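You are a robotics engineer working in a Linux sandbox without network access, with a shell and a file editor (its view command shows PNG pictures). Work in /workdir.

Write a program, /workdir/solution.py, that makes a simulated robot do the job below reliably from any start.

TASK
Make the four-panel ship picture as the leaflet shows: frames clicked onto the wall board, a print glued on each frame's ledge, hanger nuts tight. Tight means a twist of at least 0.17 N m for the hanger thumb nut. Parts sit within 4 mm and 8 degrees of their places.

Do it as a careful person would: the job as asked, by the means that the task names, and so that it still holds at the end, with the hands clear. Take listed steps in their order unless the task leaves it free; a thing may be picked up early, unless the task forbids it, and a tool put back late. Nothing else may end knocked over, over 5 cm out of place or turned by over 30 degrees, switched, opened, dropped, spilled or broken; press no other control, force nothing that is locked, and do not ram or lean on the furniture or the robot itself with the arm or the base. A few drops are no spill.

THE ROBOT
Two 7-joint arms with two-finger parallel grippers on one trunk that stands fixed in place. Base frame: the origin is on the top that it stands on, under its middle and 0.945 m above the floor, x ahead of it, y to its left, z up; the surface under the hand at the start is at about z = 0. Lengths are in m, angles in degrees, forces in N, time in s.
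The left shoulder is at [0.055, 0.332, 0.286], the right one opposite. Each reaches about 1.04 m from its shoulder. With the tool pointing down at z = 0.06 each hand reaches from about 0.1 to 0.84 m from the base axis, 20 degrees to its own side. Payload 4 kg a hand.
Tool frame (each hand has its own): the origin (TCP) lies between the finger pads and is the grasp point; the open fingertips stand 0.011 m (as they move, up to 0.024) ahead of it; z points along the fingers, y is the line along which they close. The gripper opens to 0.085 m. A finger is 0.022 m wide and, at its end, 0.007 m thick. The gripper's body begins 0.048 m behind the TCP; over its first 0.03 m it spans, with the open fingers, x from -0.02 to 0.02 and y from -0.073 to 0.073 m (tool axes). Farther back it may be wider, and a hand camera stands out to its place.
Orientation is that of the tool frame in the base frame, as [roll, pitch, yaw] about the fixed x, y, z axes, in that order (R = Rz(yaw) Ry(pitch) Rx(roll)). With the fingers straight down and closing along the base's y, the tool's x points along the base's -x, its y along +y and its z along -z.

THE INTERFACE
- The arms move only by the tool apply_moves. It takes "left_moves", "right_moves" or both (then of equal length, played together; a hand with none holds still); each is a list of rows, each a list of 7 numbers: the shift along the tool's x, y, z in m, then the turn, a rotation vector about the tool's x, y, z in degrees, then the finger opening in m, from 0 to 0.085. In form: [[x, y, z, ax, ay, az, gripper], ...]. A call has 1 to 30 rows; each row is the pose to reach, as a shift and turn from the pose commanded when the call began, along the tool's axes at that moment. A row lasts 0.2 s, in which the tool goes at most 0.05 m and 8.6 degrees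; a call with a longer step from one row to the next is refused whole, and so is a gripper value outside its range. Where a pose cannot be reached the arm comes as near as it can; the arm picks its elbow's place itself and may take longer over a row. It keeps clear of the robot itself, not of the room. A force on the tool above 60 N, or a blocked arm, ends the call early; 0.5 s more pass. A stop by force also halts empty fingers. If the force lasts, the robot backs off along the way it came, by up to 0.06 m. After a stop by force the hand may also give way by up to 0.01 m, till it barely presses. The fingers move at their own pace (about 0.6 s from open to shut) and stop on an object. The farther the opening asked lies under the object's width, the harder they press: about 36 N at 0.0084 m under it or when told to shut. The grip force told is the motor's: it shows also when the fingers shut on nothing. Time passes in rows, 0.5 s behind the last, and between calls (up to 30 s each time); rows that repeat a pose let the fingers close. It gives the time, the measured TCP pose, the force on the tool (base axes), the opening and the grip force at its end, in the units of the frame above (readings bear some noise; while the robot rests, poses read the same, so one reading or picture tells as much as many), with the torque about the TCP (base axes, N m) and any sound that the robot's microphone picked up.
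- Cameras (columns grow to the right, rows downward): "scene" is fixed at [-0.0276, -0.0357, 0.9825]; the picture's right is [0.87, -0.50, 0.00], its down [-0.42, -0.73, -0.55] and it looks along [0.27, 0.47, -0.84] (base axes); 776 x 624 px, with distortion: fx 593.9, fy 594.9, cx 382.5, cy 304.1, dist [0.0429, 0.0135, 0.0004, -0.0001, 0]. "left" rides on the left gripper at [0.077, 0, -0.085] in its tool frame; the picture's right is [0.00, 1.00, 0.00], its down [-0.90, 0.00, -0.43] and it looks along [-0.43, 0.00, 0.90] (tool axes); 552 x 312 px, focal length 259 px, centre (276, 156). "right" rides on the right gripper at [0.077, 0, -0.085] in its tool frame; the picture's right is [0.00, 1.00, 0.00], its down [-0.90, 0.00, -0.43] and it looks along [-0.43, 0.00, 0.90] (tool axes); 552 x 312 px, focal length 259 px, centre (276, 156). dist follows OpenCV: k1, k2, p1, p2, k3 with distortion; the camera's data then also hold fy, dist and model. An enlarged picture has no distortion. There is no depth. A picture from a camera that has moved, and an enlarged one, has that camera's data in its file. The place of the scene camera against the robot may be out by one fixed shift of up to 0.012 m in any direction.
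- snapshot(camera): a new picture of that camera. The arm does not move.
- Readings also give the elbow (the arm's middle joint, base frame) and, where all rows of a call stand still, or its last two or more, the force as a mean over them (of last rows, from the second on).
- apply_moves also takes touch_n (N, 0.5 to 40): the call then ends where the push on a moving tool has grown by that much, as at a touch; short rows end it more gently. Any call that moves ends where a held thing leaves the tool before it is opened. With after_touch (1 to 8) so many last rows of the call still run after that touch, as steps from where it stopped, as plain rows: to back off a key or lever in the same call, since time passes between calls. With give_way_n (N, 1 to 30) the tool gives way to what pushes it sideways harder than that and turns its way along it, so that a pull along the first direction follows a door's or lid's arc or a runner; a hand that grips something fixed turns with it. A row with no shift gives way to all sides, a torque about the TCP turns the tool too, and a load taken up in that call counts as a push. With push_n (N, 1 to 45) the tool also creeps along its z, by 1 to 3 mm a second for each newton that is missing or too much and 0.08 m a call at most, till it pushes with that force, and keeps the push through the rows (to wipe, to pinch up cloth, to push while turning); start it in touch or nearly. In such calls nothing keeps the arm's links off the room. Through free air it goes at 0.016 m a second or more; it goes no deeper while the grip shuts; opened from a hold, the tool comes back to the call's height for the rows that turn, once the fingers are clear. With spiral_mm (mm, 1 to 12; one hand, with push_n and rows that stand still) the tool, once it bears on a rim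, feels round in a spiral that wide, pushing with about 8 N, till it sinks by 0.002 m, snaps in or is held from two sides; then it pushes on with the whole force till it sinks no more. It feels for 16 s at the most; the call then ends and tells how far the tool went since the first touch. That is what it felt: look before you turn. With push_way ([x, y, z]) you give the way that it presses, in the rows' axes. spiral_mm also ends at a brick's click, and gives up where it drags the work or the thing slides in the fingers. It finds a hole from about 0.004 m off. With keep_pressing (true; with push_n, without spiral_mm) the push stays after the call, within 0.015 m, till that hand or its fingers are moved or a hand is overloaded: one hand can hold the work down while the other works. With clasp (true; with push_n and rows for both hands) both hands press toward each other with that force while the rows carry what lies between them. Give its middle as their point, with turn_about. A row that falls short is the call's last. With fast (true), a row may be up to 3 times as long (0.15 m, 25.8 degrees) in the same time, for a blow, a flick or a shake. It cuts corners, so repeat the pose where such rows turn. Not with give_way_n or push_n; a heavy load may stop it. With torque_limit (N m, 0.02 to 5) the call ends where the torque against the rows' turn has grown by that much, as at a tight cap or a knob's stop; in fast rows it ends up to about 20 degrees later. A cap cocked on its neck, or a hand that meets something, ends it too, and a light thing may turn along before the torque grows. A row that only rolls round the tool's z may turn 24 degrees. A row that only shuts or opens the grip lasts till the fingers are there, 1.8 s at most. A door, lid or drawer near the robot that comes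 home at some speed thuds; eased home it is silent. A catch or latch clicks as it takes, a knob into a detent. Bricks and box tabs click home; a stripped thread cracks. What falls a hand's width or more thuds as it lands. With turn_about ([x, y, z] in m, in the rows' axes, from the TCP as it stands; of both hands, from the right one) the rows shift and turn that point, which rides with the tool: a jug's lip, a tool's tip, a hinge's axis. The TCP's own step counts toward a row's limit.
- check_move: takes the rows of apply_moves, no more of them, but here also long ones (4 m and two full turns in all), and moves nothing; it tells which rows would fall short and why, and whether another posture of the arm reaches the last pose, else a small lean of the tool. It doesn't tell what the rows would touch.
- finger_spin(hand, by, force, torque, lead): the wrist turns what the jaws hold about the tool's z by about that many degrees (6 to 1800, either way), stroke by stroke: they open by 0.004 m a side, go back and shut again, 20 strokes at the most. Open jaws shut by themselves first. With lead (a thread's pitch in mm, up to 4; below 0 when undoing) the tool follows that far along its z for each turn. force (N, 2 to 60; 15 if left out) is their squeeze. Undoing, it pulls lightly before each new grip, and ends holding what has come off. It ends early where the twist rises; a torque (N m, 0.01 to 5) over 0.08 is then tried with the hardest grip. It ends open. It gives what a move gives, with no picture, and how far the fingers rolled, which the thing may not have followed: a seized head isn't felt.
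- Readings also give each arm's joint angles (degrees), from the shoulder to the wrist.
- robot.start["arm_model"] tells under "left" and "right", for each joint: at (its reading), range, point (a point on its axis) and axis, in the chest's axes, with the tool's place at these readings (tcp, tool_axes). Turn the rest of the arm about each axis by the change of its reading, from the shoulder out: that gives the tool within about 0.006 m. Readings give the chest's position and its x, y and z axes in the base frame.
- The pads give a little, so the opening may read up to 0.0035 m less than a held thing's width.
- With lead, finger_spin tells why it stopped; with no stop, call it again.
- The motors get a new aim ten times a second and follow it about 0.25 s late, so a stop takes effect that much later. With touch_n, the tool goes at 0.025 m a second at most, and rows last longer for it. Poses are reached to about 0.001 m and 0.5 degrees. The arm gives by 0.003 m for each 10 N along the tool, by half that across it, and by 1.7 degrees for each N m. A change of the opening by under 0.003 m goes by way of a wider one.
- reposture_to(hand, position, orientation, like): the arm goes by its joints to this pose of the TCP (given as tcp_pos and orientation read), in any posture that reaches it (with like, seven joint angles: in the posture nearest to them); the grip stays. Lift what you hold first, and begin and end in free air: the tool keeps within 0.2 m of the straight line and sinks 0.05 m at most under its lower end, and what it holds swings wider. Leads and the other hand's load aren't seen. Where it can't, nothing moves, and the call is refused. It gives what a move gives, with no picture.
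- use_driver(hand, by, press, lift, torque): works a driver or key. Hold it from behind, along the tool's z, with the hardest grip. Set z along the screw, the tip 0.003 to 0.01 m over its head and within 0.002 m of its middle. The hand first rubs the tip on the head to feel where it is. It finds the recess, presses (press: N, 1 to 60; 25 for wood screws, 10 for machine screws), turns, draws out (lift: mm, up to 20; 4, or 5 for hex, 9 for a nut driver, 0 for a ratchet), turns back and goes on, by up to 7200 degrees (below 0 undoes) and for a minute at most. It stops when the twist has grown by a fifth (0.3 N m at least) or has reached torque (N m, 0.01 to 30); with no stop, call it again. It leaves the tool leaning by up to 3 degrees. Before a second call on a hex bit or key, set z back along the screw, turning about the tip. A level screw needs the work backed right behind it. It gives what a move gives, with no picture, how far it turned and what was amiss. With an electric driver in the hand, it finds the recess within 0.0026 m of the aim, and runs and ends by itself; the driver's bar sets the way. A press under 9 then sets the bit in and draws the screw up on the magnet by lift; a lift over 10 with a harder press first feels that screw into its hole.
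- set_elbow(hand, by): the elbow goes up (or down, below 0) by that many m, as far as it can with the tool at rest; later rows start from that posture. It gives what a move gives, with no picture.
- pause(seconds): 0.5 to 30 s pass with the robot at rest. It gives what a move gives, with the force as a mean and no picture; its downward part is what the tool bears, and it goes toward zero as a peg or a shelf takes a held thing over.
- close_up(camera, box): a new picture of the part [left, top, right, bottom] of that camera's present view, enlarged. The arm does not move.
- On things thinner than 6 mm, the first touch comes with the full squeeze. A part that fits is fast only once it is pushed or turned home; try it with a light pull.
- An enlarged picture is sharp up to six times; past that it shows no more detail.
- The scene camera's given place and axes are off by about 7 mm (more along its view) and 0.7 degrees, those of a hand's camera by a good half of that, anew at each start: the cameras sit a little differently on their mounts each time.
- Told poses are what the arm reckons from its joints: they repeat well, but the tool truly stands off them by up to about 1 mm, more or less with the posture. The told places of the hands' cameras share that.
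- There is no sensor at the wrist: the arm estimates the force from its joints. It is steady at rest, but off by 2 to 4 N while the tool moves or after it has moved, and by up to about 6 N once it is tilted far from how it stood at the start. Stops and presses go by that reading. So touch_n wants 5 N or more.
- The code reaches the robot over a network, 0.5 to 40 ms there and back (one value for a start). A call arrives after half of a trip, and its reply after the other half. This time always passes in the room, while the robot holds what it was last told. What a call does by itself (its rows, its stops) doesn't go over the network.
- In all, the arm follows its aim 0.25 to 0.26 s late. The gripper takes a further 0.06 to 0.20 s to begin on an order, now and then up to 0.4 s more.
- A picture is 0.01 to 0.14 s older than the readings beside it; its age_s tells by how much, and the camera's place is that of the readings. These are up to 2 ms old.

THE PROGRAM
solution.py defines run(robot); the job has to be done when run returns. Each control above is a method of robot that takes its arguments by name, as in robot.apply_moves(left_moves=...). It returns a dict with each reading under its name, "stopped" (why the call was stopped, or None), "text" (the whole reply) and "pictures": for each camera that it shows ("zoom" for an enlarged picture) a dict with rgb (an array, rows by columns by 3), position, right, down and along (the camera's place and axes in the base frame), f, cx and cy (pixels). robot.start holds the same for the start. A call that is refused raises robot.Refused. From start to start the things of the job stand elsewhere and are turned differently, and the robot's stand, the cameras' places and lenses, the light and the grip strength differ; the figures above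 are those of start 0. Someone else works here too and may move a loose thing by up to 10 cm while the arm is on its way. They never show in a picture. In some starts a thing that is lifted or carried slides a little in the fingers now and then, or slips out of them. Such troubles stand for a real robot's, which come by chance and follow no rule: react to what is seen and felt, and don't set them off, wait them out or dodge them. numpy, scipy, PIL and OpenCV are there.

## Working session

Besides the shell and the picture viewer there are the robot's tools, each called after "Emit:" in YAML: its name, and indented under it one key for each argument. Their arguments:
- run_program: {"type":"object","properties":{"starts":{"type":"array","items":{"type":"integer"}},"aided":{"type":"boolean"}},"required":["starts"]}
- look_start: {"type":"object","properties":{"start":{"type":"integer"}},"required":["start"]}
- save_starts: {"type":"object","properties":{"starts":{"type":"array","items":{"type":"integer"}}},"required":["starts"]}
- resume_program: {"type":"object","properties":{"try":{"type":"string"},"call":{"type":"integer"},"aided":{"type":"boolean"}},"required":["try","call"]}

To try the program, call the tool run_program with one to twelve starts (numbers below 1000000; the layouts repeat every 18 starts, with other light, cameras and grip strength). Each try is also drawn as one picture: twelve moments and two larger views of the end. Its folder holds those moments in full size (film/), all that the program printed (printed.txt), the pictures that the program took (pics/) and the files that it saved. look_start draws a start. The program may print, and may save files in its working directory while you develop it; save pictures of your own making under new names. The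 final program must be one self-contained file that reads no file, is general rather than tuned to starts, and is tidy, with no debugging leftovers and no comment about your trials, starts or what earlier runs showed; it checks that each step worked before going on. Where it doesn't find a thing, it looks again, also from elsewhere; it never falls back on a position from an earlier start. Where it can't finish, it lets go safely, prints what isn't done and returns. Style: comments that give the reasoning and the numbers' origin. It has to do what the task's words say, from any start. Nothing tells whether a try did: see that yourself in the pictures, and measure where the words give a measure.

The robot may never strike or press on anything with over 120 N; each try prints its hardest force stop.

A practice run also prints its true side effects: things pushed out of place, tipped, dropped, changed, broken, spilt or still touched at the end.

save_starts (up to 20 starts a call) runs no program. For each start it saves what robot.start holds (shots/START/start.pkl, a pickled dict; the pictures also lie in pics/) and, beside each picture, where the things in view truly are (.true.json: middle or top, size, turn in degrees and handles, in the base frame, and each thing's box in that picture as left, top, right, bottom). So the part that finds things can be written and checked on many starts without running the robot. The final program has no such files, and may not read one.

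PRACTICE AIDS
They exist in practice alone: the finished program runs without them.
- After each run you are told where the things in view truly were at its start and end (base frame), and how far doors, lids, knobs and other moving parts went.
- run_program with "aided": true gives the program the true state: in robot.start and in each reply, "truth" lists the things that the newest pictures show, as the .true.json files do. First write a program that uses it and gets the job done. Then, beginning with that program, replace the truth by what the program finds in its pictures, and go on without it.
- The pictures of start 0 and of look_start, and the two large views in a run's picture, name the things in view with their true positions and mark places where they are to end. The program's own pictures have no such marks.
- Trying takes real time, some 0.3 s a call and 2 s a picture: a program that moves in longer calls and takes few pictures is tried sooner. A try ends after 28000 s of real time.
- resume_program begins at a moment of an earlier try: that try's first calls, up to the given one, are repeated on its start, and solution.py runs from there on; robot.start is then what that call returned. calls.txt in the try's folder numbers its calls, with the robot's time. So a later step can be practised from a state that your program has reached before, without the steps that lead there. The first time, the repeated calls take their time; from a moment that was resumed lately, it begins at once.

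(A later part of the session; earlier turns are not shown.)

```bash
cd /workdir; cat src/70_job.py
```

```text
# ---------------------------------------------------------------- the job

TRIES = 8  # for each step
# How a part goes on the board: its y there, the height of its middle and its choice of turns; the height of what
# then lies under the fingers; from how far above the part is pushed home, and how hard; how far off it may look.
Seat = namedtuple("Seat", "y height turns floor clear force slack")
SEATS = {
    # The clips give way at about 10 N.
    FRAME: Seat(SLOT_Y, 0.025, (0, 180), 0.014, 0.012, 18, 0),
    # The fingers come down on the frame's rim; from there the print sinks to the ledge.
    PRINT: Seat(SLOT_Y, 0.0338, (0,), 0.036, 0.008, 6, 0.008),
    # The middle hole, 4 mm off the hanger's middle, goes over the stud, the small one over the pin.
    HANGER: Seat(STUD_Y + 0.004, 0.016, (0,), 0.014, 0.022, 6, 0.0045),
    # The nut slides over the stud's tip till it meets the thread, 6 mm above the hanger.
    NUT: Seat(STUD_Y, 0.031, range(0, 360, 30), 0.018, 0.012, 6, 0.0045),
}
# Where a part does not go home, it is offered again this far off: its chamfers catch within 1.5 mm.
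NUDGES = 0.0012 * np.array([[0, 0], [0, 0], [1, 0], [-1, 0], [0, 1], [0, -1]])
# The bottle is taken by its side, and glue comes out with the nozzle down; a second hand takes it by the foot.
FOOT_GRIP = Grip(0.038, 0.06, 0.0325, shift(z=-0.0505) @ turn("z", (90, -90)), np.zeros(2), True)
SIDE_GRIP = GRIPS[BOTTLE][0]._replace(poses=SIDE[None])
NOZZLE = 0.113  # ahead of the TCP in the foot grip
DABS = list(itertools.product((-0.0265, 0.0265), (-0.045, 0, 0.045)))  # on a frame's long ledges
NUT_TURNS = 6  # the thread's pitch is 1 mm


def on_board(x, y, height):
    """Pose in the board's frame; height counts from the bench."""
    return shift(x, y, height - BOARD.size[2] / 2)


def framed(slots):
    """The board with frames on it: they hide much of it, but their edges serve as well."""
    frames = [(rectangle(0.073, 0.148, x, SLOT_Y), 0.0345, 0.014) for x in slots]
    rims = [(rectangle(0.061, 0.136, x, SLOT_Y)[::-1], 0.036, None) for x in slots]
    return Kind(BOARD.name, BOARD.size, 360, wooden, BOARD.loops + frames, rims, faintest=0.025, blur=0.01)


class Job(Mover):
    def __init__(self, robot):
        super().__init__(robot)
        self.scene = robot.start["pictures"]["scene"]
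        self.board = None
        self.glued = set()
        self.parts = {}  # (kind, x on the board): the part fitted there

    def steps(self):
        """(what, how, ...) in the leaflet's order."""
        steps = [("look the bench over", self.survey)]
        steps += [("click on frame %d" % (i + 1), self.mount, FRAME, x) for i, x in enumerate(SLOTS)]
        steps += [("glue the ledges", self.glue), ("put the glue back", self.put_bottle_back)]
        for name, x in zip(PRINTS, SLOTS):
            steps += [("lay the " + name, self.mount, PRINT, x, name), ("press the " + name, self.press_print, x)]
        steps += [("put on hanger %d" % (i + 1), self.mount, HANGER, x) for i, x in enumerate(STUDS)]
        for i, x in enumerate(STUDS):
            steps += [("put on nut %d" % (i + 1), self.mount, NUT, x), ("tighten nut %d" % (i + 1), self.tighten, x)]
        return steps + [("leave the glue in its place", self.put_bottle_back)]

    def attempt(self, what, how, *args):
        crowded = False
        for tried in range(TRIES):
            try:
                if tried:
                    self.recover()
                if crowded:
                    self.move_bottle_away()
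                how(*args)
                return True
            except Exception as trouble:  # also a refused call, or a fit that finds nothing to work on
                print("%s: %s" % (what, trouble))
                crowded = isinstance(trouble, OutOfReach) and not crowded
        return False

    def recover(self):
        """Empties both hands and takes them up from the work."""
        for arm in self.arms:
            arm.line(rest=3)
            if arm.held is not None and not arm.holds(arm.hold):
                thing, arm.held = arm.held, None
                thing.pose, thing.doubtful = arm.pose @ thing.pose, True
                thing.pose = flat(*thing.pose[:2, 3], thing.size[2] / 2, yaw_of(thing.pose))
                self.room.things.append(thing)
            if arm.held is None and arm.squeeze > 3:
                arm.grip(min(arm.opening + 0.01, OPEN))
            if arm.held is None and arm.pose[2, 3] < 0.09:
                arm.back_off()
        for arm in self.arms:
            if arm.held is not None and arm.held.kind is BOTTLE:
                self.stand_bottle(arm)
            elif arm.held is not None:
                self.put_aside(arm)

    def survey(self):
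        self.scout.survey(self.scene)
        self.board = next(thing for thing in self.room.things if thing.kind is BOARD)

    # ------------------------------------------------------------ putting parts on the board

    def see_board(self):
        """Measures the board anew, with an empty hand: each click and each turn shifts it a little."""
        board = self.board
        arm, _ = self.scout.look(board.pose[:3, 3], 0.36)
        view = arm.picture(board.kind, board.pose)
        _, pose, share, _ = view.locate(board, board.pose, 0.008, SLIDING, self.room.over(board, board.pose))
        if share > CLEAR and board not in self.scout.lost:
            board.pose = pose
        elif not self.scout.seek(board):
            raise Trouble("the wall board is not to be seen")
        for part, place in self.fitted.items():
            part.pose = board.pose @ place

    def board_from(self, arm):
        """The board's pose as it shows from close by, which shares the arm's error.

        The hand's load hides much, so what is known of the board's place counts a good deal.
        """
        board = self.board
        _, pose, share, _ = arm.picture().locate(board, board.pose, 0.001, SLIDING / 10, self.room.over(board, board.pose))
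        return pose if share > CLEAR else board.pose

    def board_by_mark(self, arm, kind, x):
        """The board's pose going by the very thing that a part is to go on, at x along it.

        That thing has its own play. The hand is still empty, and stands where it will bring the part: there
        camera and arm err alike for both.
        """
        stud = Thing(STUD, self.board.pose @ on_board(x, STUD_Y, BOARD.size[2] + STUD.size[2] / 2))
        mark = {FRAME: self.board, PRINT: self.parts.get((FRAME, x)), HANGER: stud, NUT: self.parts.get((HANGER, x))}[kind]
        view = arm.picture(mark.kind, mark.pose)
        _, pose, share, _ = view.locate(mark, mark.pose, 0.005, SLIDING, self.room.over(mark, mark.pose))
        return pose @ inverse(mark.pose) @ self.board.pose if share > 0.45 else self.board.pose

    def see_load(self, arm):
        """Measures how the held part sits. Its height and lean are only believed if it has clearly slid."""
        part = arm.held
        view = arm.picture(part.kind, arm.pose @ part.pose)
        view.load, guess = [], view.tool @ part.pose
        pads = part.pose[[0, 2, 1], :3]  # it slides in the plane of the pads
        near = view.locate(part, guess, 0.003, plane=pads)
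        far = view.locate(part, guess, min(0.015, part.kind.radius / 3), plane=pads)
        far = view.locate(part, far.pose, 0.003, plane=pads)
        matches, pose, share, _ = near if near.merit > 0.88 * far.merit else far
        if share < SURE:
            raise Trouble("the %s does not show in the fingers" % part.name)
        change = inverse(guess) @ pose
        lean, sunk = rotvec_of(change) @ pads[2], change[2, 3]
        lean *= abs(np.radians(lean)) * part.kind.radius > 0.0025
        sunk *= abs(sunk) * part.kind.radius > 0.1 * 0.00125  # 0.1 from the camera, its outline then seems 1.25 mm off
        pose = guess @ nudge(np.r_[change[:2, 3], sunk, lean * pads[2]])
        part.pose = inverse(view.tool) @ adjust(matches, pose, SLIDING)

    def offer(self, part, places):
        """Brings a part to one of its places on the board and pushes it down there; gives the arm."""
        seat = SEATS[part.kind]
        plan = self.make_ready(part, self.board.pose @ places)
        costs, joints = self.landings(plan.arm, part, plan.grip, plan.pose, self.board.pose @ places)
        arm, place, hover = plan.arm, places[costs.argmin()], joints[costs.argmin()]
        arm.other.park()
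        arm.grip(plan.grip.wide)
        arm.travel(hover)
        board = self.board_by_mark(arm, part.kind, place[0, 3])
        self.pick(part, plan).travel(hover)

        def home():
            """A frame is heard to click. Any other part that is caught stands 4 mm high or more."""
            return "snap" in arm.text if part.kind is FRAME else arm.pose[2, 3] - tool[2, 3] < 0.0028

        for nudge_by in NUDGES:
            self.see_load(arm)
            tool = shift(*nudge_by) @ board @ place @ inverse(part.pose)
            tool[2, 3] += max(seat.floor - fingertips(tool, arm.hold.width)[:, 2].min(), 0)
            arm.creep(shift(z=seat.clear) @ tool)
            arm.true_up(shift(z=seat.clear) @ tool)
            arm.creep(shift(z=-seat.clear - 0.006) @ arm.aim, seat.force, GENTLE)
            for search in ({}, {"spiral_mm": 3}):  # straight at first: a part that has caught would drag the board round
                if not home() and part.kind is not PRINT:
                    arm.press(seat.force + 2, rest=5, **search)
            if home():
                return arm
            arm.line(LIFT @ tool)
        raise Trouble("the %s does not go home" % part.name)

    def sits(self, part, place):
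        """Whether the part was seen in that place. It may be lower, as a nut is once it has been turned."""
        miss = inverse(self.board.pose @ place) @ part.pose
        return (norm([*miss[:2, 3], max(miss[2, 3], 0)]) < SEATS[part.kind].slack and tilt_of(miss) < 10
                and (part.kind is NUT or abs(yaw_of(miss)) < 8))

    def count_in(self, part, place):
        self.fitted[part], self.parts[part.kind, place[0, 3]] = place, part
        part.pose = self.board.pose @ place
        if part.kind is FRAME:
            self.board.kind = framed([x for kind, x in self.parts if kind is FRAME])

    def mount(self, kind, x, name=None):
        """Puts a part on the board, at x along it, and looks whether it stays there when it is let go."""
        if (kind, x) in self.parts:
            return
        places = on_board(x, SEATS[kind].y, SEATS[kind].height) @ turn("z", SEATS[kind].turns)
        self.see_board()
        part = self.choose(kind, self.board.pose @ places[0], name)
        if part.kind is PRINT_BACK or kind is NUT and tilt_of(part.pose) > 55:
            self.tip_over(part)
            raise Trouble("the %s had to be turned over" % part.name)
        if not self.sits(part, places[0]):
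            arm = self.offer(part, places)
            self.release(arm, arm.hold.width + 0.005)  # between two frames there is no room for more
            if kind is FRAME:
                self.count_in(part, places[0])
            arm.back_off()
            part.pose = self.board.pose @ places[0]
            if kind is not FRAME and not (self.scout.inspect(part) and self.sits(part, places[0])):
                part.doubtful = True
                raise Trouble("the %s does not sit in its place" % part.name)
        self.count_in(part, places[0])

    def tip_over(self, part):
        """Stands a part that lies wrongly aslant on its end, so that it falls the right way.

        That rights a print that lay on its face, and a nut that was on edge. An upturned nut first gets on edge.
        """
        kind, side, turns = (NUT, np.eye(4), range(0, 360, 30)) if part.kind is NUT else (PRINT, DOWN, (0, 180))
        lean, falls_to = (65, 0) if kind is PRINT else (25, 0) if tilt_of(part.pose) < 135 else (100, 90)
        places = np.concatenate([spot @ turn("z", each) for spot in self.spots(part, part.pose)[:2] for each in turns])
        end = shift(0, *-part.size[1:] / 2)
        leaning, fallen = (np.concatenate([places @ end @ turn("x", angle) @ inverse(end) @ turn("z", each) for each in turns])
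                           for angle in (lean, falls_to))
        chosen = self.set_down(self.pick(part, self.plan(part, part.pose, leaning @ side, False)), leaning @ side)
        part.kind, part.pose, part.doubtful = kind, fallen[chosen], True

    def feel(self, part, opening, y=0.0):
        """Sets the fingertips on a part's top, at y along it. Gives the arm, and by how much the top is too high."""
        grip = pinch(part.kind, (opening,) * 3, part.size[2], range(0, 360, 30), (y,), 48)
        tools, plans = part.pose @ grip.poses, []
        for arm in self.arms:
            costs, joints = arm.postures(np.stack([LIFT @ tools, tools], 1), opening,
                                         skip=[self.board, *self.fitted, arm.other])
            costs += grip.costs + arm.other.cost_of_parking
            plans.append(Plan(costs.min(), arm, grip, tools[costs.argmin()], joints[costs.argmin()]))
        cost, arm, _, tool, joints = min(plans, key=lambda plan: plan.cost)
        if not np.isfinite(cost):
            raise OutOfReach("the %s is out of reach" % part.name)
        arm.other.park()
        arm.travel(joints)
        arm.line(shift(z=0.012) @ tool, opening)
        arm.creep(shift(z=-0.006) @ tool, 6, GENTLE)
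        return arm, arm.pose[2, 3] - tool[2, 3]

    def press_print(self, x):
        """Presses both ends of a print onto its glue. Where it is caught on the rim, it lies 4 mm higher."""
        part = self.parts[PRINT, x]
        for y in (-0.038, 0.038):
            arm, high = self.feel(part, 0.036, y)
            if high > 0.002:
                arm.lift()
                self.ease_in(part, self.parts[FRAME, x])
                raise Trouble("the %s lay %.1f mm high" % (part.name, 1000 * high))
            arm.press(10, rest=5)
            arm.lift()

    def ease_in(self, part, frame):
        """Draws a print to the middle of its frame under a light push, then to and fro till it drops in.

        It has 1.5 mm of room all round, and the arm swallows about 2 mm of each stroke.
        """
        self.see_board()
        seat = part.pose
        arm, _ = self.scout.look(seat[:3, 3], 0.2)
        view = arm.picture(FRAME, frame.pose)
        lies = view.locate(part, seat, 0.005).pose
        middle = view.locate(frame, frame.pose, 0.003, SLIDING, [Thing(PRINT, lies @ shift(z=0.002))]).pose
        error = flat(*middle[:2, 3], 0, yaw_of(seat) + wrap(yaw_of(middle) - yaw_of(seat), 180)) @ inverse(
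            flat(*lies[:2, 3], 0, yaw_of(lies)))
        arm, _ = self.feel(part, 0.036)
        centred = error @ arm.aim
        for along in (seat[:3, 0], seat[:3, 1]):
            for stroke in (0.004, -0.004, 0):
                arm.press(5, shift(0, 0, arm.aim[2, 3] - centred[2, 3]) @ shift(*stroke * along) @ centred)
        arm.lift()

    def turning_plan(self, nut):
        """How the nut is best turned, in strokes as long as wrist and room allow; and their length."""
        grip, plans = NUT_GRIP, []
        for arm, stroke in itertools.product(self.arms, (150, 120, 90, 60)):
            tools = nut.pose @ turn("z", np.arange(0, -stroke - 1, -15)) @ grip.poses[:, None]
            costs, joints = arm.postures(np.concatenate([LIFT @ tools[:, :1], tools], 1), grip.wide,
                                         skip=[self.board, *self.fitted, arm.other])
            costs += grip.costs + arm.other.cost_of_parking + 2000 / stroke
            plans.append((Plan(costs.min(), arm, grip, grip.poses[costs.argmin()], joints[costs.argmin()]), stroke))
        return min(plans, key=lambda plan: plan[0].cost)

    def tighten(self, x):
        """Runs the nut down, then turns on with the hardest grip till the pads slip on it.

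        The arm's reading of the twist errs by more than the 0.17 N m that is asked for, but slipping can be
        felt: the nut's corners then force the fingers open by up to 1.8 mm. That takes 0.3 N m or more.
        """
        self.mount(NUT, x)
        self.see_board()
        nut = self.parts[NUT, x]
        seat = nut.pose
        if not (self.scout.inspect(nut) and self.sits(nut, self.fitted[nut])):
            nut.doubtful = True
            del self.parts[NUT, x], self.fitted[nut]
            raise Trouble("the nut is not on its stud")
        nut.pose = flat(*nut.pose[:2, 3], 0.018 + NUT.size[2] / 2, yaw_of(seat))  # where it ends, on the hanger
        (cost, arm, grip, pose, joints), stroke = self.turning_plan(nut)
        if not np.isfinite(cost):
            raise OutOfReach("no hand can turn the nut")
        arm.other.park()
        arm.grip(grip.wide)
        arm.travel(joints)
        if arm.creep(nut.pose @ pose) > 0.002:
            raise Trouble("the fingers met something by the nut")

        def sweep(angles):
            """Clockwise about the stud, and down with its pitch. Gives the fingers' opening at the end."""
            if arm.through([nut.pose @ flat(0, 0, -angle / 360000, -angle) @ pose for angle in angles]):
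                raise Trouble("the hand was stopped by the nut")
            return arm.opening

        angles, slipped = np.linspace(0, stroke, stroke // 8 + 2), False
        for turned in np.arange(0, NUT_TURNS + 3, stroke / 360):
            nearly_down = turned + stroke / 360 > NUT_TURNS - 0.3
            arm.grip(grip.shut if nearly_down else grip.width - 0.006)
            if not arm.holds(grip):
                raise Trouble("the nut is not between the fingers")
            least = arm.opening
            for steps in angles[1:, None] if nearly_down else [angles[1:]]:
                least = min(least, sweep(steps))
                slipped = nearly_down and arm.opening > least + 0.0007  # two steps of the reading
                if slipped:
                    break
            arm.grip(grip.wide)
            if slipped:
                break
            sweep(angles[-2::-1])
        else:
            raise Trouble("the nut does not get tight")
        arm.lift()
        arm, high = self.feel(nut, 0.01)
        arm.lift()
        if high > 0.002:
            raise Trouble("the nut is stuck %.1f mm over the hanger" % (1000 * high))

    # ------------------------------------------------------------ gluing

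    def hand_over(self, giver, grip):
        """The other hand takes the bottle in that grip, in free air between the arms; the nozzle points sideways."""
        bottle, taker, far = giver.held, giver.other, shift(z=-0.13)
        outward = np.sign((taker if grip is SIDE_GRIP else giver).chain.foot[1])
        meetings = np.array([shift(x, y, z) @ turn("z", outward * bearing) @ turn("y", dip) @ turn("z", roll)
                             for x, y, z, bearing, dip, roll in itertools.product(
                                 (0.3, 0.38), (-0.05, 0.05), (0.25, 0.35), (60, 90, 120), (90, 115), (140, 180, 220))])
        tools = meetings @ inverse(bottle.pose)
        costs, giving = giver.postures(np.stack([tools, tools @ far], 1), grip.wide, skip=[taker])
        plans = []
        for pose in grip.poses:
            tools = meetings @ pose
            more, taking = taker.postures(np.stack([tools @ far, tools], 1), grip.wide, skip=[giver])
            best = (costs + more).argmin()
            plans.append((costs[best] + more[best], pose, giving[best], taking[best]))
        cost, pose, giving, taking = min(plans, key=lambda plan: plan[0])
        if not np.isfinite(cost):
            raise Trouble("the hands find no place to meet")
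        giver.travel(giving)
        taker.grip(grip.wide)
        taker.travel(taking)
        taker.line(giver.pose @ bottle.pose @ pose @ shift(z=-0.05))
        if taker.creep(giver.pose @ bottle.pose @ pose, 8) < 0.003:
            taker.grip(grip.shut)
        if not taker.holds(grip):
            taker.grip(grip.wide)
            taker.line(taker.aim @ far)
            taker.park()
            raise Trouble("the %s hand did not get the bottle" % taker.side)
        taker.held, taker.hold, bottle.pose, giver.held = bottle, grip, inverse(pose), None
        giver.grip(giver.hold.wide)
        giver.line(giver.aim @ far)
        giver.park()

    def nozzle_plan(self, arm, x):
        """How the arm best holds the nozzle to a frame's ledges: pose is that of the tool at the frame's middle.

        The fingers centre the bottle along the line that they close along, so that should cross the ledge.
        """
        choices = list(itertools.product(range(0, 360, 45), (0, 15, -15, 30, -30)))
        poses = np.array([turn("z", b) @ turn("y", tilt) @ shift(z=NOZZLE) @ DOWN for b, tilt in choices])
        points = [on_board(x, SLOT_Y, 0.09)] + [on_board(x + u, SLOT_Y + v, 0.031) for u, v in DABS]
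        costs, joints = arm.postures(self.board.pose @ points @ poses[:, None], FOOT_GRIP.width, skip=[arm.other])
        costs += [10 * abs(np.cos(np.radians(b))) + 2 * TILT_COST * tilt ** 2 for b, tilt in choices]
        return Plan(costs.min(), arm, FOOT_GRIP, poses[costs.argmin()], joints[costs.argmin()])

    def glue(self):
        bottle = self.standing_bottle()
        self.see_board()
        plans = [self.plan(bottle, bottle.pose, [bottle.pose], arms=[arm.other]) for arm in self.arms]
        costs = [plan.cost + sum(self.nozzle_plan(arm, x).cost for x in SLOTS) for arm, plan in zip(self.arms, plans)]
        if not np.isfinite(min(costs)):
            raise Trouble("the glue cannot be brought to the frames")
        arm, plan = self.arms[np.argmin(costs)], plans[np.argmin(costs)]
        bottle.pose = bottle.pose @ plan.pose @ inverse(SIDE)  # it is round: count its turn from the grip
        self.hand_over(self.pick(bottle, plan._replace(pose=SIDE)), FOOT_GRIP)
        for x in SLOTS:
            if x not in self.glued:
                self.dab(arm, x)
                self.glued.add(x)

    def dab(self, arm, x):
        """The nozzle leaves a dab wherever it touches; each touch also tells how far it stands out."""
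        plan = self.nozzle_plan(arm, x)
        arm.travel(plan.joints)
        board = self.board_from(arm)
        tools = [board @ on_board(x + u, SLOT_Y + v, 0.031) @ plan.pose for u, v in DABS]
        tools.sort(key=lambda tool: -tool[:3, 3] @ tool[:3, 0])  # toward the camera's side first
        out, clear = 0.0, 0.02
        for tool in tools:
            arm.line(tool @ shift(z=-clear - out))
            if not arm.creep(tool @ shift(z=0.009 - out), 5, GENTLE):  # no farther: the board lies 17 mm lower
                raise Trouble("the nozzle missed the ledge")
            out, clear = max((inverse(arm.pose) @ tool)[2, 3], -0.007), 0.012
            arm.line(tool @ shift(z=-clear - out))
        arm.line(LIFT @ (tools[-1] + tools[-2]) / 2)
        frame = board @ on_board(x, SLOT_Y, 0.025)
        if arm.picture(FRAME, frame).dabs(frame) < 2:  # the bottle hides the others
            raise Trouble("no glue shows on the ledge")

    def bottle_places(self, bottle):
        """Where it belongs, in all its turns. Until it is first taken up, that is where it is."""
        home = self.origins.get(BOTTLE, bottle.pose)
        return flat(*home[:2, 3], BOTTLE.size[2] / 2, yaw_of(home)) @ SPINS

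    def stand_bottle(self, arm):
        if arm.hold is FOOT_GRIP:
            self.hand_over(arm, SIDE_GRIP)
            arm = arm.other
        bottle, places = arm.held, self.bottle_places(arm.held)
        as_it_was = np.isfinite(self.landings(arm, bottle, arm.hold, inverse(bottle.pose), places[:1])[0][0])
        self.set_down(arm, places[:1] if as_it_was else places)
        bottle.doubtful = True

    def standing_bottle(self):
        """The bottle. If it has fallen over or is away from its place, it is first stood up there."""
        for _ in range(3):
            bottle = self.choose(BOTTLE, self.board.pose)
            places = self.bottle_places(bottle)
            if tilt_of(bottle.pose) < 15 and gap(bottle.pose, places[0]) < 0.03:
                return bottle
            plan = self.plan(bottle, bottle.pose, places, False)
            if np.isfinite(plan.cost):
                self.stand_bottle(self.pick(bottle, plan))
                continue
            # No grip serves for that as it lies: it is first laid where a print would have room.
            places = np.concatenate(self.spots(Thing(PRINT, bottle.pose), places[0])[:3]) @ shift(z=0.0165)
            places = np.concatenate([places @ turn("x", side) @ spin for side in (90, -90) for spin in SPINS])
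            self.set_down(self.pick(bottle, self.plan(bottle, bottle.pose, places, False)), places)
            bottle.doubtful = True
        raise Trouble("the bottle does not stay in its place")

    def move_bottle_away(self):
        """The bottle alone is tall enough to bar a hand's way. It can wait where it is farthest from the work."""
        bottle = self.choose(BOTTLE, self.board.pose)
        work = [thing for thing in self.room.things if thing.kind in SEATS or thing is self.board]
        places = [bottle.pose] + [spot[0] for spot in self.spots(bottle, bottle.pose)]
        places = [place for place in places if np.isfinite(self.plan(bottle, bottle.pose, place @ SPINS).cost)]
        place = max(places, default=bottle.pose, key=lambda place: min(0.15, *(to_box(place[:3, 3], t.pose, t.size) for t in work)))
        if place is not bottle.pose:
            self.set_down(self.pick(bottle, self.plan(bottle, bottle.pose, place @ SPINS)), place @ SPINS)
            bottle.doubtful = True

    def put_bottle_back(self):
        for arm in self.arms:
            if arm.held is not None:
                self.stand_bottle(arm)
        self.standing_bottle()

    def clear_hands(self):
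        self.recover()
        for arm in self.arms:
            arm.park()


def run(robot):
    job = Job(robot)
    steps = job.steps()
    while steps and job.attempt(*steps[0]):
        steps.pop(0)
    job.attempt("clear the hands", job.clear_hands)
    print("Not done: " + "; ".join(step[0] for step in steps) if steps else "The ship picture is finished.")
```

```bash
cd /workdir; cat src/15_parts.py; cat dev/t_mark.py dev/t_mark_v.py
```

```text
# ---------------------------------------------------------------- the parts

def rectangle(width, length, x=0.0, y=0.0):
    return np.array([[-1, -1], [1, -1], [1, 1], [-1, 1]]) * [width / 2, length / 2] + [x, y]


def circle(diameter, x=0.0, y=0.0, corners=20):
    angle = np.linspace(0, 2 * np.pi, corners, endpoint=False)
    return np.c_[np.cos(angle), np.sin(angle)] * diameter / 2 + [x, y]


def ramp(value, low, high):
    return np.clip((value - low) / (high - low), 0, 1)


class Kind:
    """A sort of thing: its box, its edges and its colour.

    loops are (corners, top, foot), heights over the underside; the first is the outline, the others
    are of another colour; steps are loops within one colour. A hole's corners run clockwise. foot is
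    None where only the top edge shows. colour rates pixels by (red - green) and (green - blue), both as parts of the brightness,
    and by the brightness; the bench is (0, 0, 1). The thing looks the same every period degrees.
    """

    def __init__(self, name, size, period=180, colour=None, loops=(), steps=(), rests_at=0.0,
                 faintest=0.02, blur=0.0003):
        self.name, self.size, self.period, self.colour = name, np.array(size), period, colour
        self.loops = loops or [(rectangle(*size[:2]), size[2], 0.0)]
        self.discs = [self.loops[0], *steps]
        self.rests_at = rests_at  # height of its underside as it is laid out
        self.faintest = faintest  # the least contrast that counts as an edge
        self.blur = blur  # the most that a search may blur it: close edges bear little, grain and pictures need much
        self.radius = norm(self.size[:2]) / 2
        samples = []  # points on the edges; the edge's direction; the way to the side face's other edge
        for corners, top, foot in [*self.loops, *steps]:
            for a, b in zip(corners, np.roll(corners, -1, 0)):
                along = np.r_[b - a, 0] / norm(b - a)
                count = int(norm(b - a) / np.clip(self.radius / 20, 0.0015, 0.005)) + 1
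                for part in (np.arange(count) + 1) / (count + 1):
                    for z, other in [(top, top)] if foot is None else [(top, foot), (foot, top)]:
                        samples.append([[*(a + part * (b - a)), z - size[2] / 2], along, UP * (other - z)])
        self.points, self.tangents, self.sides = np.swapaxes(samples, 0, 1)

    def rise(self, pose):
        """How high its middle is over what it lies on; the measure that stands most nearly upright counts."""
        return self.size[np.abs(pose[2, :3]).argmax()] / 2

    def edges(self, eye, focal):
        """Points, directions and worth of the edges seen from eye. The two of a thin side face run together."""
        sight = eye - self.points
        facing = (np.cross(self.tangents, UP) * sight).sum(1) / norm(sight)
        side = facing * norm(self.sides) * focal / norm(sight)  # its width in pixels
        seen = (side > 0.6) | (self.sides[:, 2] <= 0)
        return self.points[seen], self.tangents[seen], np.where((side > 0.6) & (side < 2.5), 0.25, 1)[seen]


class Knob(Kind):
    """A thing of stacked discs that may be seen from any side; its last loop is the bore."""

    def edges(self, eye, focal):
        sight = self.points + np.arange(0.0005, 0.03, 0.001)[:, None, None] * (eye - self.points) / norm(eye)
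        out, up = norm(sight[..., :2]), sight[..., 2] + self.size[2] / 2
        inside = [(out < 0.96 * norm(corners[0])) & (foot < up) & (up < top) for corners, top, foot in self.discs]
        seen = ~np.any(inside, (0, 1))
        return self.points[seen], self.tangents[seen], np.ones(seen.sum())


class Round(Kind):
    """A thing of upright round pieces, each given by its y and the (radius, height) of its corners."""

    def __init__(self, name, size, pieces, colour=None, loops=()):
        super().__init__(name, size, 1, colour, loops, blur=0.01)
        angle = np.radians(np.arange(0, 360, 10))
        outward = np.c_[np.cos(angle), np.sin(angle), 0 * angle]
        self.skins = []  # grids of points and their normals
        for y, piece in pieces:
            piece, rings = np.array(piece) - [0, size[2] / 2], []
            slopes = np.r_[-np.pi / 2, -np.arctan2(*np.diff(piece, axis=0).T), np.pi / 2]
            for i, corner in enumerate(piece):
                rings += [(*corner, slope) for slope in np.linspace(slopes[i], slopes[i + 1], 4)]
                if i + 1 < len(piece):
                    count = int(norm(piece[i + 1] - corner) / 0.002)
                    rings += [(*p, slopes[i + 1]) for p in np.linspace(corner, piece[i + 1], count + 2)[1:-1]]
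            radius, z, slope = np.array(rings).T[:, :, None, None]
            self.skins.append((radius * outward + z * UP + [0, y, 0], np.cos(slope) * outward + np.sin(slope) * UP))

    def edges(self, eye, focal):
        """Its outline is where the skin turns away from the eye."""
        points, tangents = [], []
        for skin, normals in self.skins:
            facing = (normals * (eye - skin)).sum(-1)
            turns = (facing * np.roll(facing, 1, 1) < 0) | (facing * np.vstack([facing[:1], facing[:-1]]) < 0)
            points.append(skin[turns])
            tangents.append(np.cross(normals[turns], eye - skin[turns]))
        points, tangents = np.vstack(points), np.vstack(tangents)
        sight = points + np.arange(0.005, 0.1, 0.005)[:, None, None] * (eye - points) / norm(eye - points)[:, None]
        inside = (norm(sight[..., :2]) < self.size[0] / 2 - 0.002) & (np.abs(sight[..., 2] + 0.023) < 0.037)
        seen = ~inside.any(0)  # the body hides what lies behind it
        return points[seen], tangents[seen] / norm(tangents[seen])[:, None], np.ones(seen.sum())


def wooden(red, yellow, bright):
    return ramp(red + yellow, 0.1, 0.26)


def brassy(red, yellow, bright):
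    return ramp(yellow, 0.22, 0.45)


def printed(red, yellow, bright):
    """The prints are blue all over, but for the red ship."""
    return np.maximum(ramp(-yellow, 0.03, 0.13), ramp(red - yellow, 0.1, 0.3))


# All sizes are measured on the parts; a frame's outline lies under a chamfer of 1.5 mm.
# The board's x runs along its row of frames, its y to the edge
# with the studs; each frame clicks over two clips.
SLOTS = (np.arange(4) - 1.5) * 0.089
SLOT_Y = -0.018
CLIPS = list(itertools.product(SLOTS, (SLOT_Y - 0.0505, SLOT_Y + 0.0505)))
STUDS = (-0.12, 0.12)
STUD_Y = 0.0905
BOARD = Kind("board", (0.37, 0.2, 0.014), 360, wooden,
             [(rectangle(0.37, 0.2), 0.014, 0.0)] + [(rectangle(0.0443, 0.0183, *at), 0.0197, 0.014) for at in CLIPS],
             faintest=0.035, blur=0.01)  # its grain has faint edges everywhere
FRAME = Kind("frame", (0.073, 0.148, 0.022), 180, lambda red, yellow, bright: ramp(-red - yellow, 0.06, 0.24),
             [(rectangle(0.073, 0.148), 0.0205, 0.0), (rectangle(0.045, 0.12)[::-1], 0.017, 0.0)],
             [(rectangle(0.061, 0.136)[::-1], 0.022, 0.017)])
PRINT = Kind("print", (0.058, 0.133, 0.005), 180, printed, rests_at=0.018, blur=0.01)
PRINT_BACK = Kind("print", PRINT.size, 180, wooden, rests_at=0.01, blur=0.01)  # one that has fallen on its face
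HANGER = Kind("hanger", (0.022, 0.052, 0.004), 360, brassy, [(rectangle(0.0214, 0.0514), 0.004, 0.0)] + [
    (circle(d + 0.0002, 0, y)[::-1], 0.004, 0.0) for d, y in ((0.009, 0.017), (0.0075, -0.004), (0.0056, -0.018))])
NUT = Knob("nut", (0.025, 0.025, 0.014), 30, brassy,  # a head on a collar
           [(circle(0.0252, corners=12), 0.014, 0.004), (circle(0.0065)[::-1], 0.014, 0.0)],
           [(circle(0.0135), 0.004, 0.0)])
BOTTLE = Round("glue bottle", (0.038, 0.038, 0.125),
               [(0, [(0.0165, 0), (0.019, 0.003), (0.019, 0.072), (0.0165, 0.079), (0.011, 0.085)]),
                (0, [(0.0099, 0.0857), (0.0099, 0.0955), (0.0041, 0.1), (0.0015, 0.126)])],
               lambda red, yellow, bright: ramp(-yellow, 0.15, 0.33),  # it is found by its violet cap
               [(circle(0.019), 0.095, None), (circle(0.038), 0.075, 0.0)])
STUD = Round("stud", (0.006, 0.032, 0.016),  # with the pin beside it
             [(0, [(0.003, 0), (0.003, 0.0148), (0.0018, 0.016)]),
              (-0.014, [(0.002, 0), (0.002, 0.003), (0.0012, 0.0038)])])
HANGER_REST = Kind("hanger rest", (0.024, 0.15, 0.01), 180, wooden, blur=0.01)
PRINT_REST = Kind("print rest", (0.082, 0.157, 0.008), 180, wooden)  # the share of its base under one print
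LEAFLET = Kind("leaflet", (0.3, 0.42, 0.002), blur=0.01)
LEAFLET_FOOT = Kind("leaflet", (0.03, 0.42, 0.006), 180,  # the white strip along its lower edge
                    lambda red, yellow, bright: ramp(-red - yellow, 0.02, 0.09) * ramp(bright, 0.6, 0.9))
LEAN = turn("y", -62) @ shift(0.15)  # from the middle of the leaflet's foot to that of its sheet


class Thing:
    """Something on the bench; its pose is that of the middle of its box."""

    def __init__(self, kind, pose, name=None):
        self.kind, self.pose, self.size, self.name = kind, pose, kind.size, name or kind.name
        self.doubtful = kind in (HANGER, PRINT)  # needs a close look; from afar their ends look alike
        self.eyes = []  # where it was looked at from: a look that is repeated is taken from elsewhere
        self.motifs = Counter()  # of a print: how many views showed which
        self.marks = []  # of a print: points of its picture, and their looks, from each close view

    def identify(self, view, votes=1):
        """Names a print after what most views of it have shown, and turns its pose to have y to the sky."""
        if self.kind is PRINT and not self.marks:
            motif, self.pose = view.motif(self.pose)
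            self.motifs[motif] += votes
            self.name = self.motifs.most_common(1)[0][0]

    def learn(self, view):
        if self.kind is PRINT and len(self.marks) < 3:
            self.marks.append(view.marks(self.pose))

    @property
    def traceable(self):
        return self.kind is PRINT and bool(self.marks)

    @property
    def foot(self):
        return self.pose[2, 3] - self.kind.rise(self.pose)

    @property
    def top(self):
        return self.pose[2, 3] + self.kind.rise(self.pose)
import sys; A=sys.argv[1:]; sys.argv=['','035']
exec(open('/workdir/dev/k.py').read().split("if __name__")[0])
import os,re,multiprocessing as mp
def cases():
    for f in sorted(glob.glob('/workdir/runs/039*/log.txt')+glob.glob('/workdir/runs/04*/log.txt')):
        L=open(f,errors='ignore').read().split('\n')
        for i,l in enumerate(L):
            if re.match(r'    ~(board_by_mark|mounted_frame) frame',l) and '#' in L[i-1]: yield os.path.dirname(f),int(re.search(r'#(\d+)',L[i-1])[1])
exec(open('/workdir/dev/t_mark_v.py').read())
def one(c):
    v=view(*c); g=v.k['pose']; u=min([u for u in v.k['truth'] if 'box frame' in u['name']],key=lambda u:norm(u['centre']-g[:3,3])); T=flat(*u['centre'],yaw_of(g)+wrap(u['yaw']-yaw_of(g),180))
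    rng=np.random.default_rng(c[1]); out=[]
    for f in V:
        r=[]
        for g2 in(g,g@flat(*rng.uniform(-.002,.002,2),0,rng.uniform(-1,1))):
            p,s=f(v,g2); r.append([*((inverse(T)@p)[:2,3]*1e3),yaw_of(inverse(T)@p),s])
        out.append(r)
    return out
if __name__=='__main__':
    cv2.setNumThreads(1); C=list(cases())
    with mp.Pool(2) as P: R=np.array(P.map(one,C))
    np.set_printoptions(precision=1)
    for i,f in enumerate(V):
        e=R[:,i].reshape(-1,4); print(f.__name__,'rms',np.sqrt((e[:,:3]**2).mean(0)).round(2).tolist(),'max',abs(e[:,:3]).max(0),'bad',(abs(e[:,1])>2.2).sum(),'of',len(e),'share min %.2f med %.2f'%(e[:,3].min(),np.median(e[:,3])))
    if A:
        for c,r in zip(C,R): print(os.path.basename(c[0])[9:],c[1],*[x[0,:2] for x in r])
def K(foot,clips,outfoot=0.0):
    return Kind("frame", FRAME.size, 180, None,[(rectangle(0.073, 0.148), 0.0205, outfoot), (rectangle(0.045, 0.12)[::-1], 0.017, foot)]+[(rectangle(0.0443,0.0183,0,y),.0057,None) for y in(-.0505,.0505) if clips],[(rectangle(0.061, 0.136)[::-1], 0.022, 0.017)])
def L(v,k,g,r=.005,f=SLIDING): x=v.locate(Thing(k,g),g,r,f); return x.pose,x.share
def cur(v,g): return L(v,FRAME,g)
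def rest(v,g): return L(v,FRAME,g,f=RESTING)
KB=K(.0057,False); KN=K(None,False); KC=K(None,True); KD=K(None,True,None); KE=K(None,False,None)
def foot57(v,g): return L(v,KB,g)
def nofoot(v,g): return L(v,KN,g)
def clips(v,g): return L(v,KC,g)
def clips2(v,g): return L(v,KD,g)
def clips_ref(v,g): return L(v,KE,L(v,KD,g)[0],.001)
V=[cur,rest,foot57,nofoot,clips,clips2,clips_ref]
def nofoot_rest(v,g): return L(v,KN,g,f=RESTING)
def tops(v,g): return L(v,KE,g)
def tops_rest(v,g): return L(v,KE,g,f=RESTING)
def nofoot8(v,g): return L(v,KN,g,.008)
def nofoot_rest8(v,g): return L(v,KN,g,.008,RESTING)
def clips28(v,g): return L(v,KD,g,.008)
def clips2r8(v,g): return L(v,KD,g,.008,RESTING)
V=[nofoot_rest,tops,tops_rest,nofoot8,nofoot_rest8,clips28,clips2r8]
```

```bash
cd /workdir; cat src/40_vision.py
```

```text
# ---------------------------------------------------------------- reading pictures

def nudge(step):
    """Pose of a shift and a rotation vector, six numbers."""
    return pose_of(step[:3], cv2.Rodrigues(np.radians(step[3:]))[0])


def level_axes(pose):
    """A thing's own axes as rows, the most upright one last."""
    return np.roll(np.eye(3), np.abs(pose[2, :3]).argmax() + 1, 1)


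# How far a fit may be expected to change a pose: shifts along and turns about those axes.
SLIDING = np.array([0.01, 0.01, 0, 0, 0, 10])
RESTING = np.array([0.01, 0.01, 0.001, 2, 2, 10])  # the camera's own error is allowed for
LOOSE = np.array([0.01, 0.01, 0.01, 10, 10, 10])


def finger_boxes(tool, opening):
    """Boxes (pose, size) round the pads and their links, with 3 mm to spare."""
    half, tip = opening / 2, tip_ahead(opening)
    return [(tool @ shift(0, side * y, z), size) for side in (1, -1) for y, z, size in (
        (half + 0.005, tip - 0.025, (0.028, 0.015, 0.056)), (half + 0.022, tip - 0.065, (0.04, 0.055, 0.06)))]


class Match:
    """Points on a thing's edges, and the lines in one picture that they were found on."""

    def __init__(self, view, points, weights, pixels, across, scale):
        self.view, self.points, self.weights, self.pixels, self.across = view, points, weights, pixels, across
        self.scale = scale  # pixels a metre

    def misses(self, pose, mount=None):
        return ((self.view.pixels(carry(pose, self.points), mount) - self.pixels) * self.across).sum(1)

    def errors(self, pose, mount=None):
        """Weighted misses, less what is let off.

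        The arm's own error shifts a whole picture by some 0.3 mm, and by as much a thing seems to swell or
        shrink, as the light picks out the one or the other edge of its chamfers.
        """
        errors = self.misses(pose, mount) * self.weights
        slopes = np.c_[self.across, np.ones(len(errors))] * self.weights[:, None] * 0.0003 * self.scale
        slip = np.linalg.solve(slopes.T @ slopes + np.eye(3), slopes.T @ errors)
        return np.r_[errors - slopes @ slip, slip]


# share is that of the thing's edges that were found at the pose; merit also weighs how strong they are.
Fit = namedtuple("Fit", "matches pose share merit", defaults=([], None, 0.0, 0.0))


def best_of(fits):
    return max(fits, key=lambda fit: fit.merit, default=Fit())


def adjust(matches, pose, freedom):
    """The pose near the given one that fits the matches best."""
    def errors(step):
        moved = pose @ nudge(step * freedom)
        return np.concatenate([step] + [m.errors(moved) for m in matches])

    return pose @ nudge(least_squares(errors, np.zeros(6), method="lm").x * freedom)


class View:
    """A picture of a hand camera."""

    def __init__(self, picture, arm):
        self.rgb = picture["rgb"].astype(np.float32)
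        axes = Rotation.from_matrix(np.column_stack([picture[k] for k in ("right", "down", "along")]))
        self.told = pose_of(picture["position"], axes.as_matrix())
        self.focal, self.centre = picture["f"], np.array([picture["cx"], picture["cy"]]) - 0.5
        self.arm, self.tool = arm, self.told @ inverse(CAMERA)
        self.fingers = finger_boxes(self.tool, arm.opening)
        self.load = [] if arm.held is None else [(self.tool @ arm.held.pose, arm.held.size + 0.006)]

    @property
    def eye(self):
        return (self.told @ self.arm.mount)[:3, 3]

    def pixels(self, points, mount=None):
        seen = carry(inverse(self.told @ (self.arm.mount if mount is None else mount)), points)
        return self.centre + self.focal * seen[..., :2] / np.maximum(seen[..., 2:], 1e-3)

    def sample(self, image, pixels):
        pixels = pixels.astype(np.float32)
        return cv2.remap(image, pixels[..., 0], pixels[..., 1], cv2.INTER_LINEAR, borderMode=cv2.BORDER_REPLICATE)

    def shows(self, points, things=()):
        """Whether points are in the picture, and hidden neither by the hand nor by the things."""
        pixels = self.pixels(points)
        shown = ((pixels > 2) & (pixels < np.array(self.rgb.shape[1::-1]) - 3)).all(-1)
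        for pose, size in self.fingers + self.load + [(t.pose, t.size - 0.001) for t in things]:
            eye = carry(inverse(pose), self.eye)
            way = carry(inverse(pose), points) - eye + 1e-9
            a, b = ((side * np.array(size) / 2 - eye) / way for side in (-1, 1))
            shown &= np.maximum(np.minimum(a, b).max(-1), 0) > np.minimum(np.maximum(a, b).min(-1), 1)
        return shown

    def colours(self, points):
        """Red - green, green - blue and brightness at points, all against the bench's colour."""
        rgb = (self.sample(self.rgb, self.pixels(points)) + 4) / self.arm.tint
        bright = rgb.mean(-1)
        return (rgb[..., 0] - rgb[..., 1]) / bright, (rgb[..., 1] - rgb[..., 2]) / bright, bright

    def plan(self, z, step, things=()):
        """A level grid of points over the bench, and which of them show something else than the things."""
        x, y = np.meshgrid(np.arange(-0.08, 0.66, step), self.eye[1] + np.arange(-0.4, 0.4, step))
        points = np.dstack([x, y, np.full(x.shape, z)])
        return points, self.shows(self.eye + (points - self.eye) * self.eye[2] / (self.eye[2] - z), things)

    def bench_colour(self):
        """The commonest hue at the bench's height is the bench's own."""
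        points, shown = self.plan(0, 0.008)
        rgb = self.sample(self.rgb, self.pixels(points))[shown] + 4
        hue = np.diff(np.log(rgb))
        count = (norm(hue[:, None] - hue[None, ::11]) < 0.03).sum(0)
        return np.median(rgb[norm(hue - hue[::11][count.argmax()]) < 0.04], 0)

    def candidates(self, kind, things):
        """(contrast, pose) wherever a patch of the kind's shape and colour stands out, best first."""
        step = np.clip(kind.radius / 20, 0.0016, 0.005)
        points, shown = self.plan(kind.rests_at + kind.loops[0][1], step, things)
        rating = kind.colour(*self.colours(points))
        rating = np.where(shown, rating, np.median(rating[shown])).astype(np.float32)
        half = int((kind.radius + 0.012) / step) + 1
        rating = cv2.copyMakeBorder(rating, *[half] * 4, cv2.BORDER_CONSTANT, value=float(np.median(rating)))
        yaws = np.arange(0, kind.period, np.clip(np.degrees(1.2 * step / kind.radius), 1.5, 15))
        contrast = []
        for yaw in yaws:
            patch, around = np.zeros((2, 2 * half + 1, 2 * half + 1), np.uint8)
            for i, (corners, _, _) in sorted(enumerate(kind.loops), key=lambda l: -np.ptp(l[1][0])):
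                outline = np.int32((corners @ turn("z", yaw)[:2, :2].T / step + half) * 16)
                cv2.fillPoly(patch, [outline], int(i == 0), shift=4)
            around = cv2.dilate(patch, np.ones((3, 3)), iterations=int(0.008 / step) + 1) - patch
            contrast.append(cv2.matchTemplate(rating, np.float32(patch / patch.sum() - around / around.sum()), cv2.TM_CCORR))
        best = np.max(contrast, 0)
        peaks = np.argwhere((best == ndimage.maximum_filter(best, int(kind.size[:2].min() / step))) & (best > 0.3))
        return sorted(((best[i, j], flat(*points[i, j, :2], kind.rests_at + kind.size[2] / 2,
                                         yaws[np.argmax([c[i, j] for c in contrast])]))
                       for i, j in peaks), key=lambda c: -c[0])

    def edges(self, kind, pose, things):
        """Points, directions and worth of the thing's edges that show, in its own frame."""
        edges = kind.edges(carry(inverse(pose), self.eye), self.focal)
        shown = self.shows(carry(pose, edges[0]), things)
        return [each[shown] for each in edges]

    def profiles(self, kind, pose, reach, things):
        """Samples across the thing's visible edges, as far as reach to each side.

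        Gives the edge points as a Match, the offsets in pixels and the contrast at each of them.
        """
        points, tangents, worth = self.edges(kind, pose, things)
        if len(points) < 12:
            raise Trouble("the %s is not in sight" % kind.name)
        pixels = self.pixels(carry(pose, points))
        along = self.pixels(carry(pose, points + 1e-4 * tangents)) - pixels
        across = along[:, ::-1] * [1, -1] / norm(along)[:, None]
        scale = self.focal / np.median(norm(carry(pose, points) - self.eye))
        step = max(reach * scale / 15, 0.25)
        blur = max(min(step, kind.blur * scale), 0.8)
        fine = int(np.ceil(step / blur))  # samples a step; the strongest around a step stands for it
        offsets = np.arange(-15 * fine, 15 * fine + 1) * step / fine
        colours = self.sample(cv2.GaussianBlur(self.rgb, (0, 0), blur),
                              pixels[:, None] + offsets[:, None] * across[:, None])
        colours = ndimage.gaussian_filter1d(colours, 0.5 / step, axis=1, mode="nearest") if step < 1 else colours
        contrast = norm(np.gradient(colours, step / fine / blur, axis=1)) / (colours.mean((1, 2))[:, None] + 40)
        contrast = ndimage.maximum_filter1d(contrast, int(1.5 * fine) | 1, axis=1)
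        return Match(self, points, worth, pixels, across, scale), offsets[::fine], contrast[:, ::fine]

    def search(self, kind, pose, reach, freedom, things, plane, rivals):
        """Tries all shifts and turns within reach, which does not get caught on single wrong edges.

        It runs along the first two rows of plane, in the thing's frame, and about the third; or else in the
        level and in depth. Gives the best pose, and up to so many rivals: a frame's rim and ledge also fit
        fairly well on one another.
        """
        sight, deep = carry(inverse(pose), self.eye), plane is None and freedom[:3].min() > RESTING[2]
        axes = level_axes(pose) if plane is None else plane
        steps = np.c_[np.vstack([axes[:2], 0 * UP, 3 * sight / norm(sight)]),
                      np.outer([0, 0, np.degrees(1 / kind.radius), 0], axes[2])] * (freedom > 0) * reach / 9
        grid = np.array(list(itertools.product(range(-9, 10), range(-9, 10), range(-5, 6),
                                               range(-3, 4) if deep else [0])), np.float32)
        match, offsets, contrast = self.profiles(kind, pose, 1.5 * reach, things)
        few = np.arange(0, len(contrast), len(contrast) // 150 + 1)
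        slopes = np.float32([match.misses(pose @ nudge(s))[few] for s in steps] / (offsets[1] - offsets[0]))
        index = np.clip(np.rint(grid @ slopes).astype(np.int32) + 15, 0, 30)
        score = np.tanh(contrast / 0.08)[few, index] @ np.sqrt(match.weights[few]) * (1 - 0.002 * norm(grid))
        poses, enough = [], 0.88 * score.max()
        while len(poses) < rivals + 1 and score.max() >= enough:
            best = grid[score.argmax()]
            poses.append(pose @ nudge(best @ steps))
            score[norm((grid - best)[:, :2] @ steps[:2, :3]) < max(0.003, reach / 3)] = -1
        if reach / 3 < max(0.001, 1.5 / match.scale):
            return poses
        return [self.search(kind, pose, reach / 3, freedom, things, plane, 0)[0] for pose in poses]

    def refine(self, kind, pose, freedom, things):
        """Each point goes to the clearest edge close by, and outliers count less and less."""
        for reach in (0.004, 0.002, 0.001, 0.0005):
            match, offsets, contrast = self.profiles(kind, pose, reach, things)
            left, middle, right = contrast[:, :-2], contrast[:, 1:-1], contrast[:, 2:]
            clear = np.tanh(middle / 0.07) * (middle > left) * (middle >= right)
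            near = 1 / (1 + (4 * offsets[1:-1] / offsets[-1]) ** 2)
            at = np.arange(len(clear)), (clear * near).argmax(1)
            bend = np.minimum(left - 2 * middle + right, -1e-9)[at]
            found = offsets[1:-1][at[1]] + (offsets[1] - offsets[0]) * np.clip((left - right)[at] / bend / 2, -1, 1)
            match.pixels = match.pixels + found[:, None] * match.across
            # Neighbouring points err together: a picture counts as 30 of them, each good to half a pixel.
            worth = match.weights
            match.weights = worth * clear[at] * near[at[1]] * 2 * np.sqrt(30 / max(worth.sum(), 60))
            pose = adjust([match], pose, freedom)
        close = np.abs(match.misses(pose)) < max(1.25, 0.00025 * match.scale)  # the chamfers leave that much doubt
        good = close & (clear[at] > 0) & (middle[at] > kind.faintest)
        # Short edges tell as much as long ones: a point counts the less, the more others run the same way.
        worth = worth / ((match.across @ match.across.T) ** 2 @ worth + 0.05 * worth.sum())
        return Fit([match], pose, *np.average([good, good * np.tanh(middle[at] / 0.15)], 1, worth))

    def match(self, kind, pose, reach, freedom=LOOSE, things=(), plane=None):
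        """The Fit of a thing's edges, within reach of where the pose has them."""
        freedom = (freedom.reshape(2, 3) @ level_axes(pose)).ravel()
        freedom[5] *= not isinstance(kind, Round)  # its turn does not show
        guesses = self.search(kind, pose, reach, freedom, things, plane, 2 * (kind.blur < 0.001))
        return best_of(self.refine(kind, guess, freedom, things) for guess in guesses)

    @cached_property
    def features(self):
        """Pixels that can be told again in other pictures, and their looks."""
        grey = cv2.cvtColor(np.uint8(255 * (self.rgb / 255) ** 0.6), cv2.COLOR_RGB2GRAY)  # the prints are dark
        keys, looks = cv2.SIFT_create(contrastThreshold=0.015, enable_precise_upscale=True).detectAndCompute(grey, None)
        return np.reshape([key.pt for key in keys], (-1, 2)), looks if keys else np.zeros((0, 128), np.float32)

    def marks(self, pose):
        """The features on the print that lies there, as points in its own frame, and their looks."""
        pixels, looks = self.features
        camera = inverse(pose) @ self.told @ self.arm.mount
        rays = np.c_[pixels - self.centre, np.full(len(pixels), self.focal)] @ camera[:3, :3].T
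        points = camera[:3, 3] + rays * (PRINT.size[2] / 2 - camera[2, 3]) / rays[:, 2:]
        on_it = (np.abs(points[:, :2]) < PRINT.size[:2] / 2 - 0.003).all(1) & self.shows(carry(pose, points))
        return points[on_it], looks[on_it]

    def trace(self, marks):
        """Finds a print by the marks of its picture, however it lies. Gives the match and the pose."""
        pixels, looks = self.features
        pairs = [(points[best.queryIdx], pixels[best.trainIdx])
                 for points, known in marks if len(points) and len(pixels) > 1
                 for best, second in cv2.BFMatcher().knnMatch(known, looks, 2) if best.distance < 0.8 * second.distance]
        if len(pairs) < 10:
            raise Trouble("the print's picture does not show")
        points, pixels = (np.array(each) for each in zip(*pairs))
        mapping, agree = cv2.findHomography(points[:, :2], pixels, cv2.RANSAC, 2.5, maxIters=10000)
        agree = [] if mapping is None else agree.ravel() > 0
        points, pixels = points[agree], pixels[agree]
        if len(np.unique(np.rint(pixels / 4), axis=0)) < 8:
            raise Trouble("too little of the print's picture shows")
        _, axis, place = cv2.solvePnP(points, (pixels - self.centre) / self.focal, np.eye(3), None, flags=cv2.SOLVEPNP_SQPNP)
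        pose = self.told @ self.arm.mount @ pose_of(place.ravel(), cv2.Rodrigues(axis)[0])
        # A point is as good as two edges that cross; like these, all of them count as 30.
        match = Match(self, points.repeat(2, 0), np.full(2 * len(points), np.sqrt(30 / max(len(points), 30))),
                      pixels.repeat(2, 0), np.tile(np.eye(2), (len(points), 1)), self.focal / norm(place.ravel()))
        if np.abs(match.misses(pose)).mean() > 1.5:
            raise Trouble("the print's marks do not agree")
        return match, pose

    def locate(self, thing, pose, reach, freedom=LOOSE, things=(), plane=None):
        """Like match, but a print whose picture is known is found by that, and what is out of sight fits nothing."""
        try:
            if not thing.traceable:
                return self.match(thing.kind, pose, reach, freedom, things, plane)
            marks, pose = self.trace(thing.marks)
            matches = [marks] + self.match(thing.kind, pose, 0.001, LOOSE / 10, things).matches
            return Fit(matches, adjust(matches, pose, LOOSE), 1.0, 1.0)
        except Trouble:
            return Fit(pose=pose)

    def motif(self, pose):
        """Which print lies there, and its pose with y to the sky, which is smoother and darker than the sea."""
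        x, y = np.meshgrid(np.linspace(-0.025, 0.025, 13), np.linspace(-0.06, 0.06, 30))
        red, yellow, bright = self.colours(carry(pose, np.dstack([x, y, np.full(x.shape, 0.0025)])))
        red, blue = red * bright, -yellow * bright  # glare adds white, which leaves these as they are
        surf = np.abs(np.diff(bright, 2, axis=0)) * bright[1:-1]
        if surf[:10].mean() < surf[-10:].mean():
            pose, blue = pose @ turn("z", 180), blue[::-1]
        # The ship covers 34 % of the stern print and 12 % of the bow print. The middle of the wave print
        # is as blue as its sky, that of the rock print a third as blue.
        sky = np.median(blue[19:])
        ship, grey = (red > 0.3 * sky).mean(), np.median(blue[10:17]) < 0.7 * sky
        return ("stern" if ship > 0.22 else "bow" if ship > 0.05 else "rock" if grey else "wave") + " print", pose

    def dabs(self, pose):
        """How many white dabs show on the long ledges of the frame that lies there."""
        x, y = np.meshgrid((-0.0265, 0.0265), np.arange(-0.066, 0.066, 0.001))
        points = carry(pose, np.dstack([x, y, np.full(x.shape, 0.008)]))
        bright = self.colours(points)[2]
        white = (bright - ndimage.grey_opening(bright, (16, 1)) > 0.25) & self.shows(points)
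        return ndimage.label(ndimage.binary_opening(white, np.ones((4, 1))), [[0, 1, 0]] * 3)[1]
```

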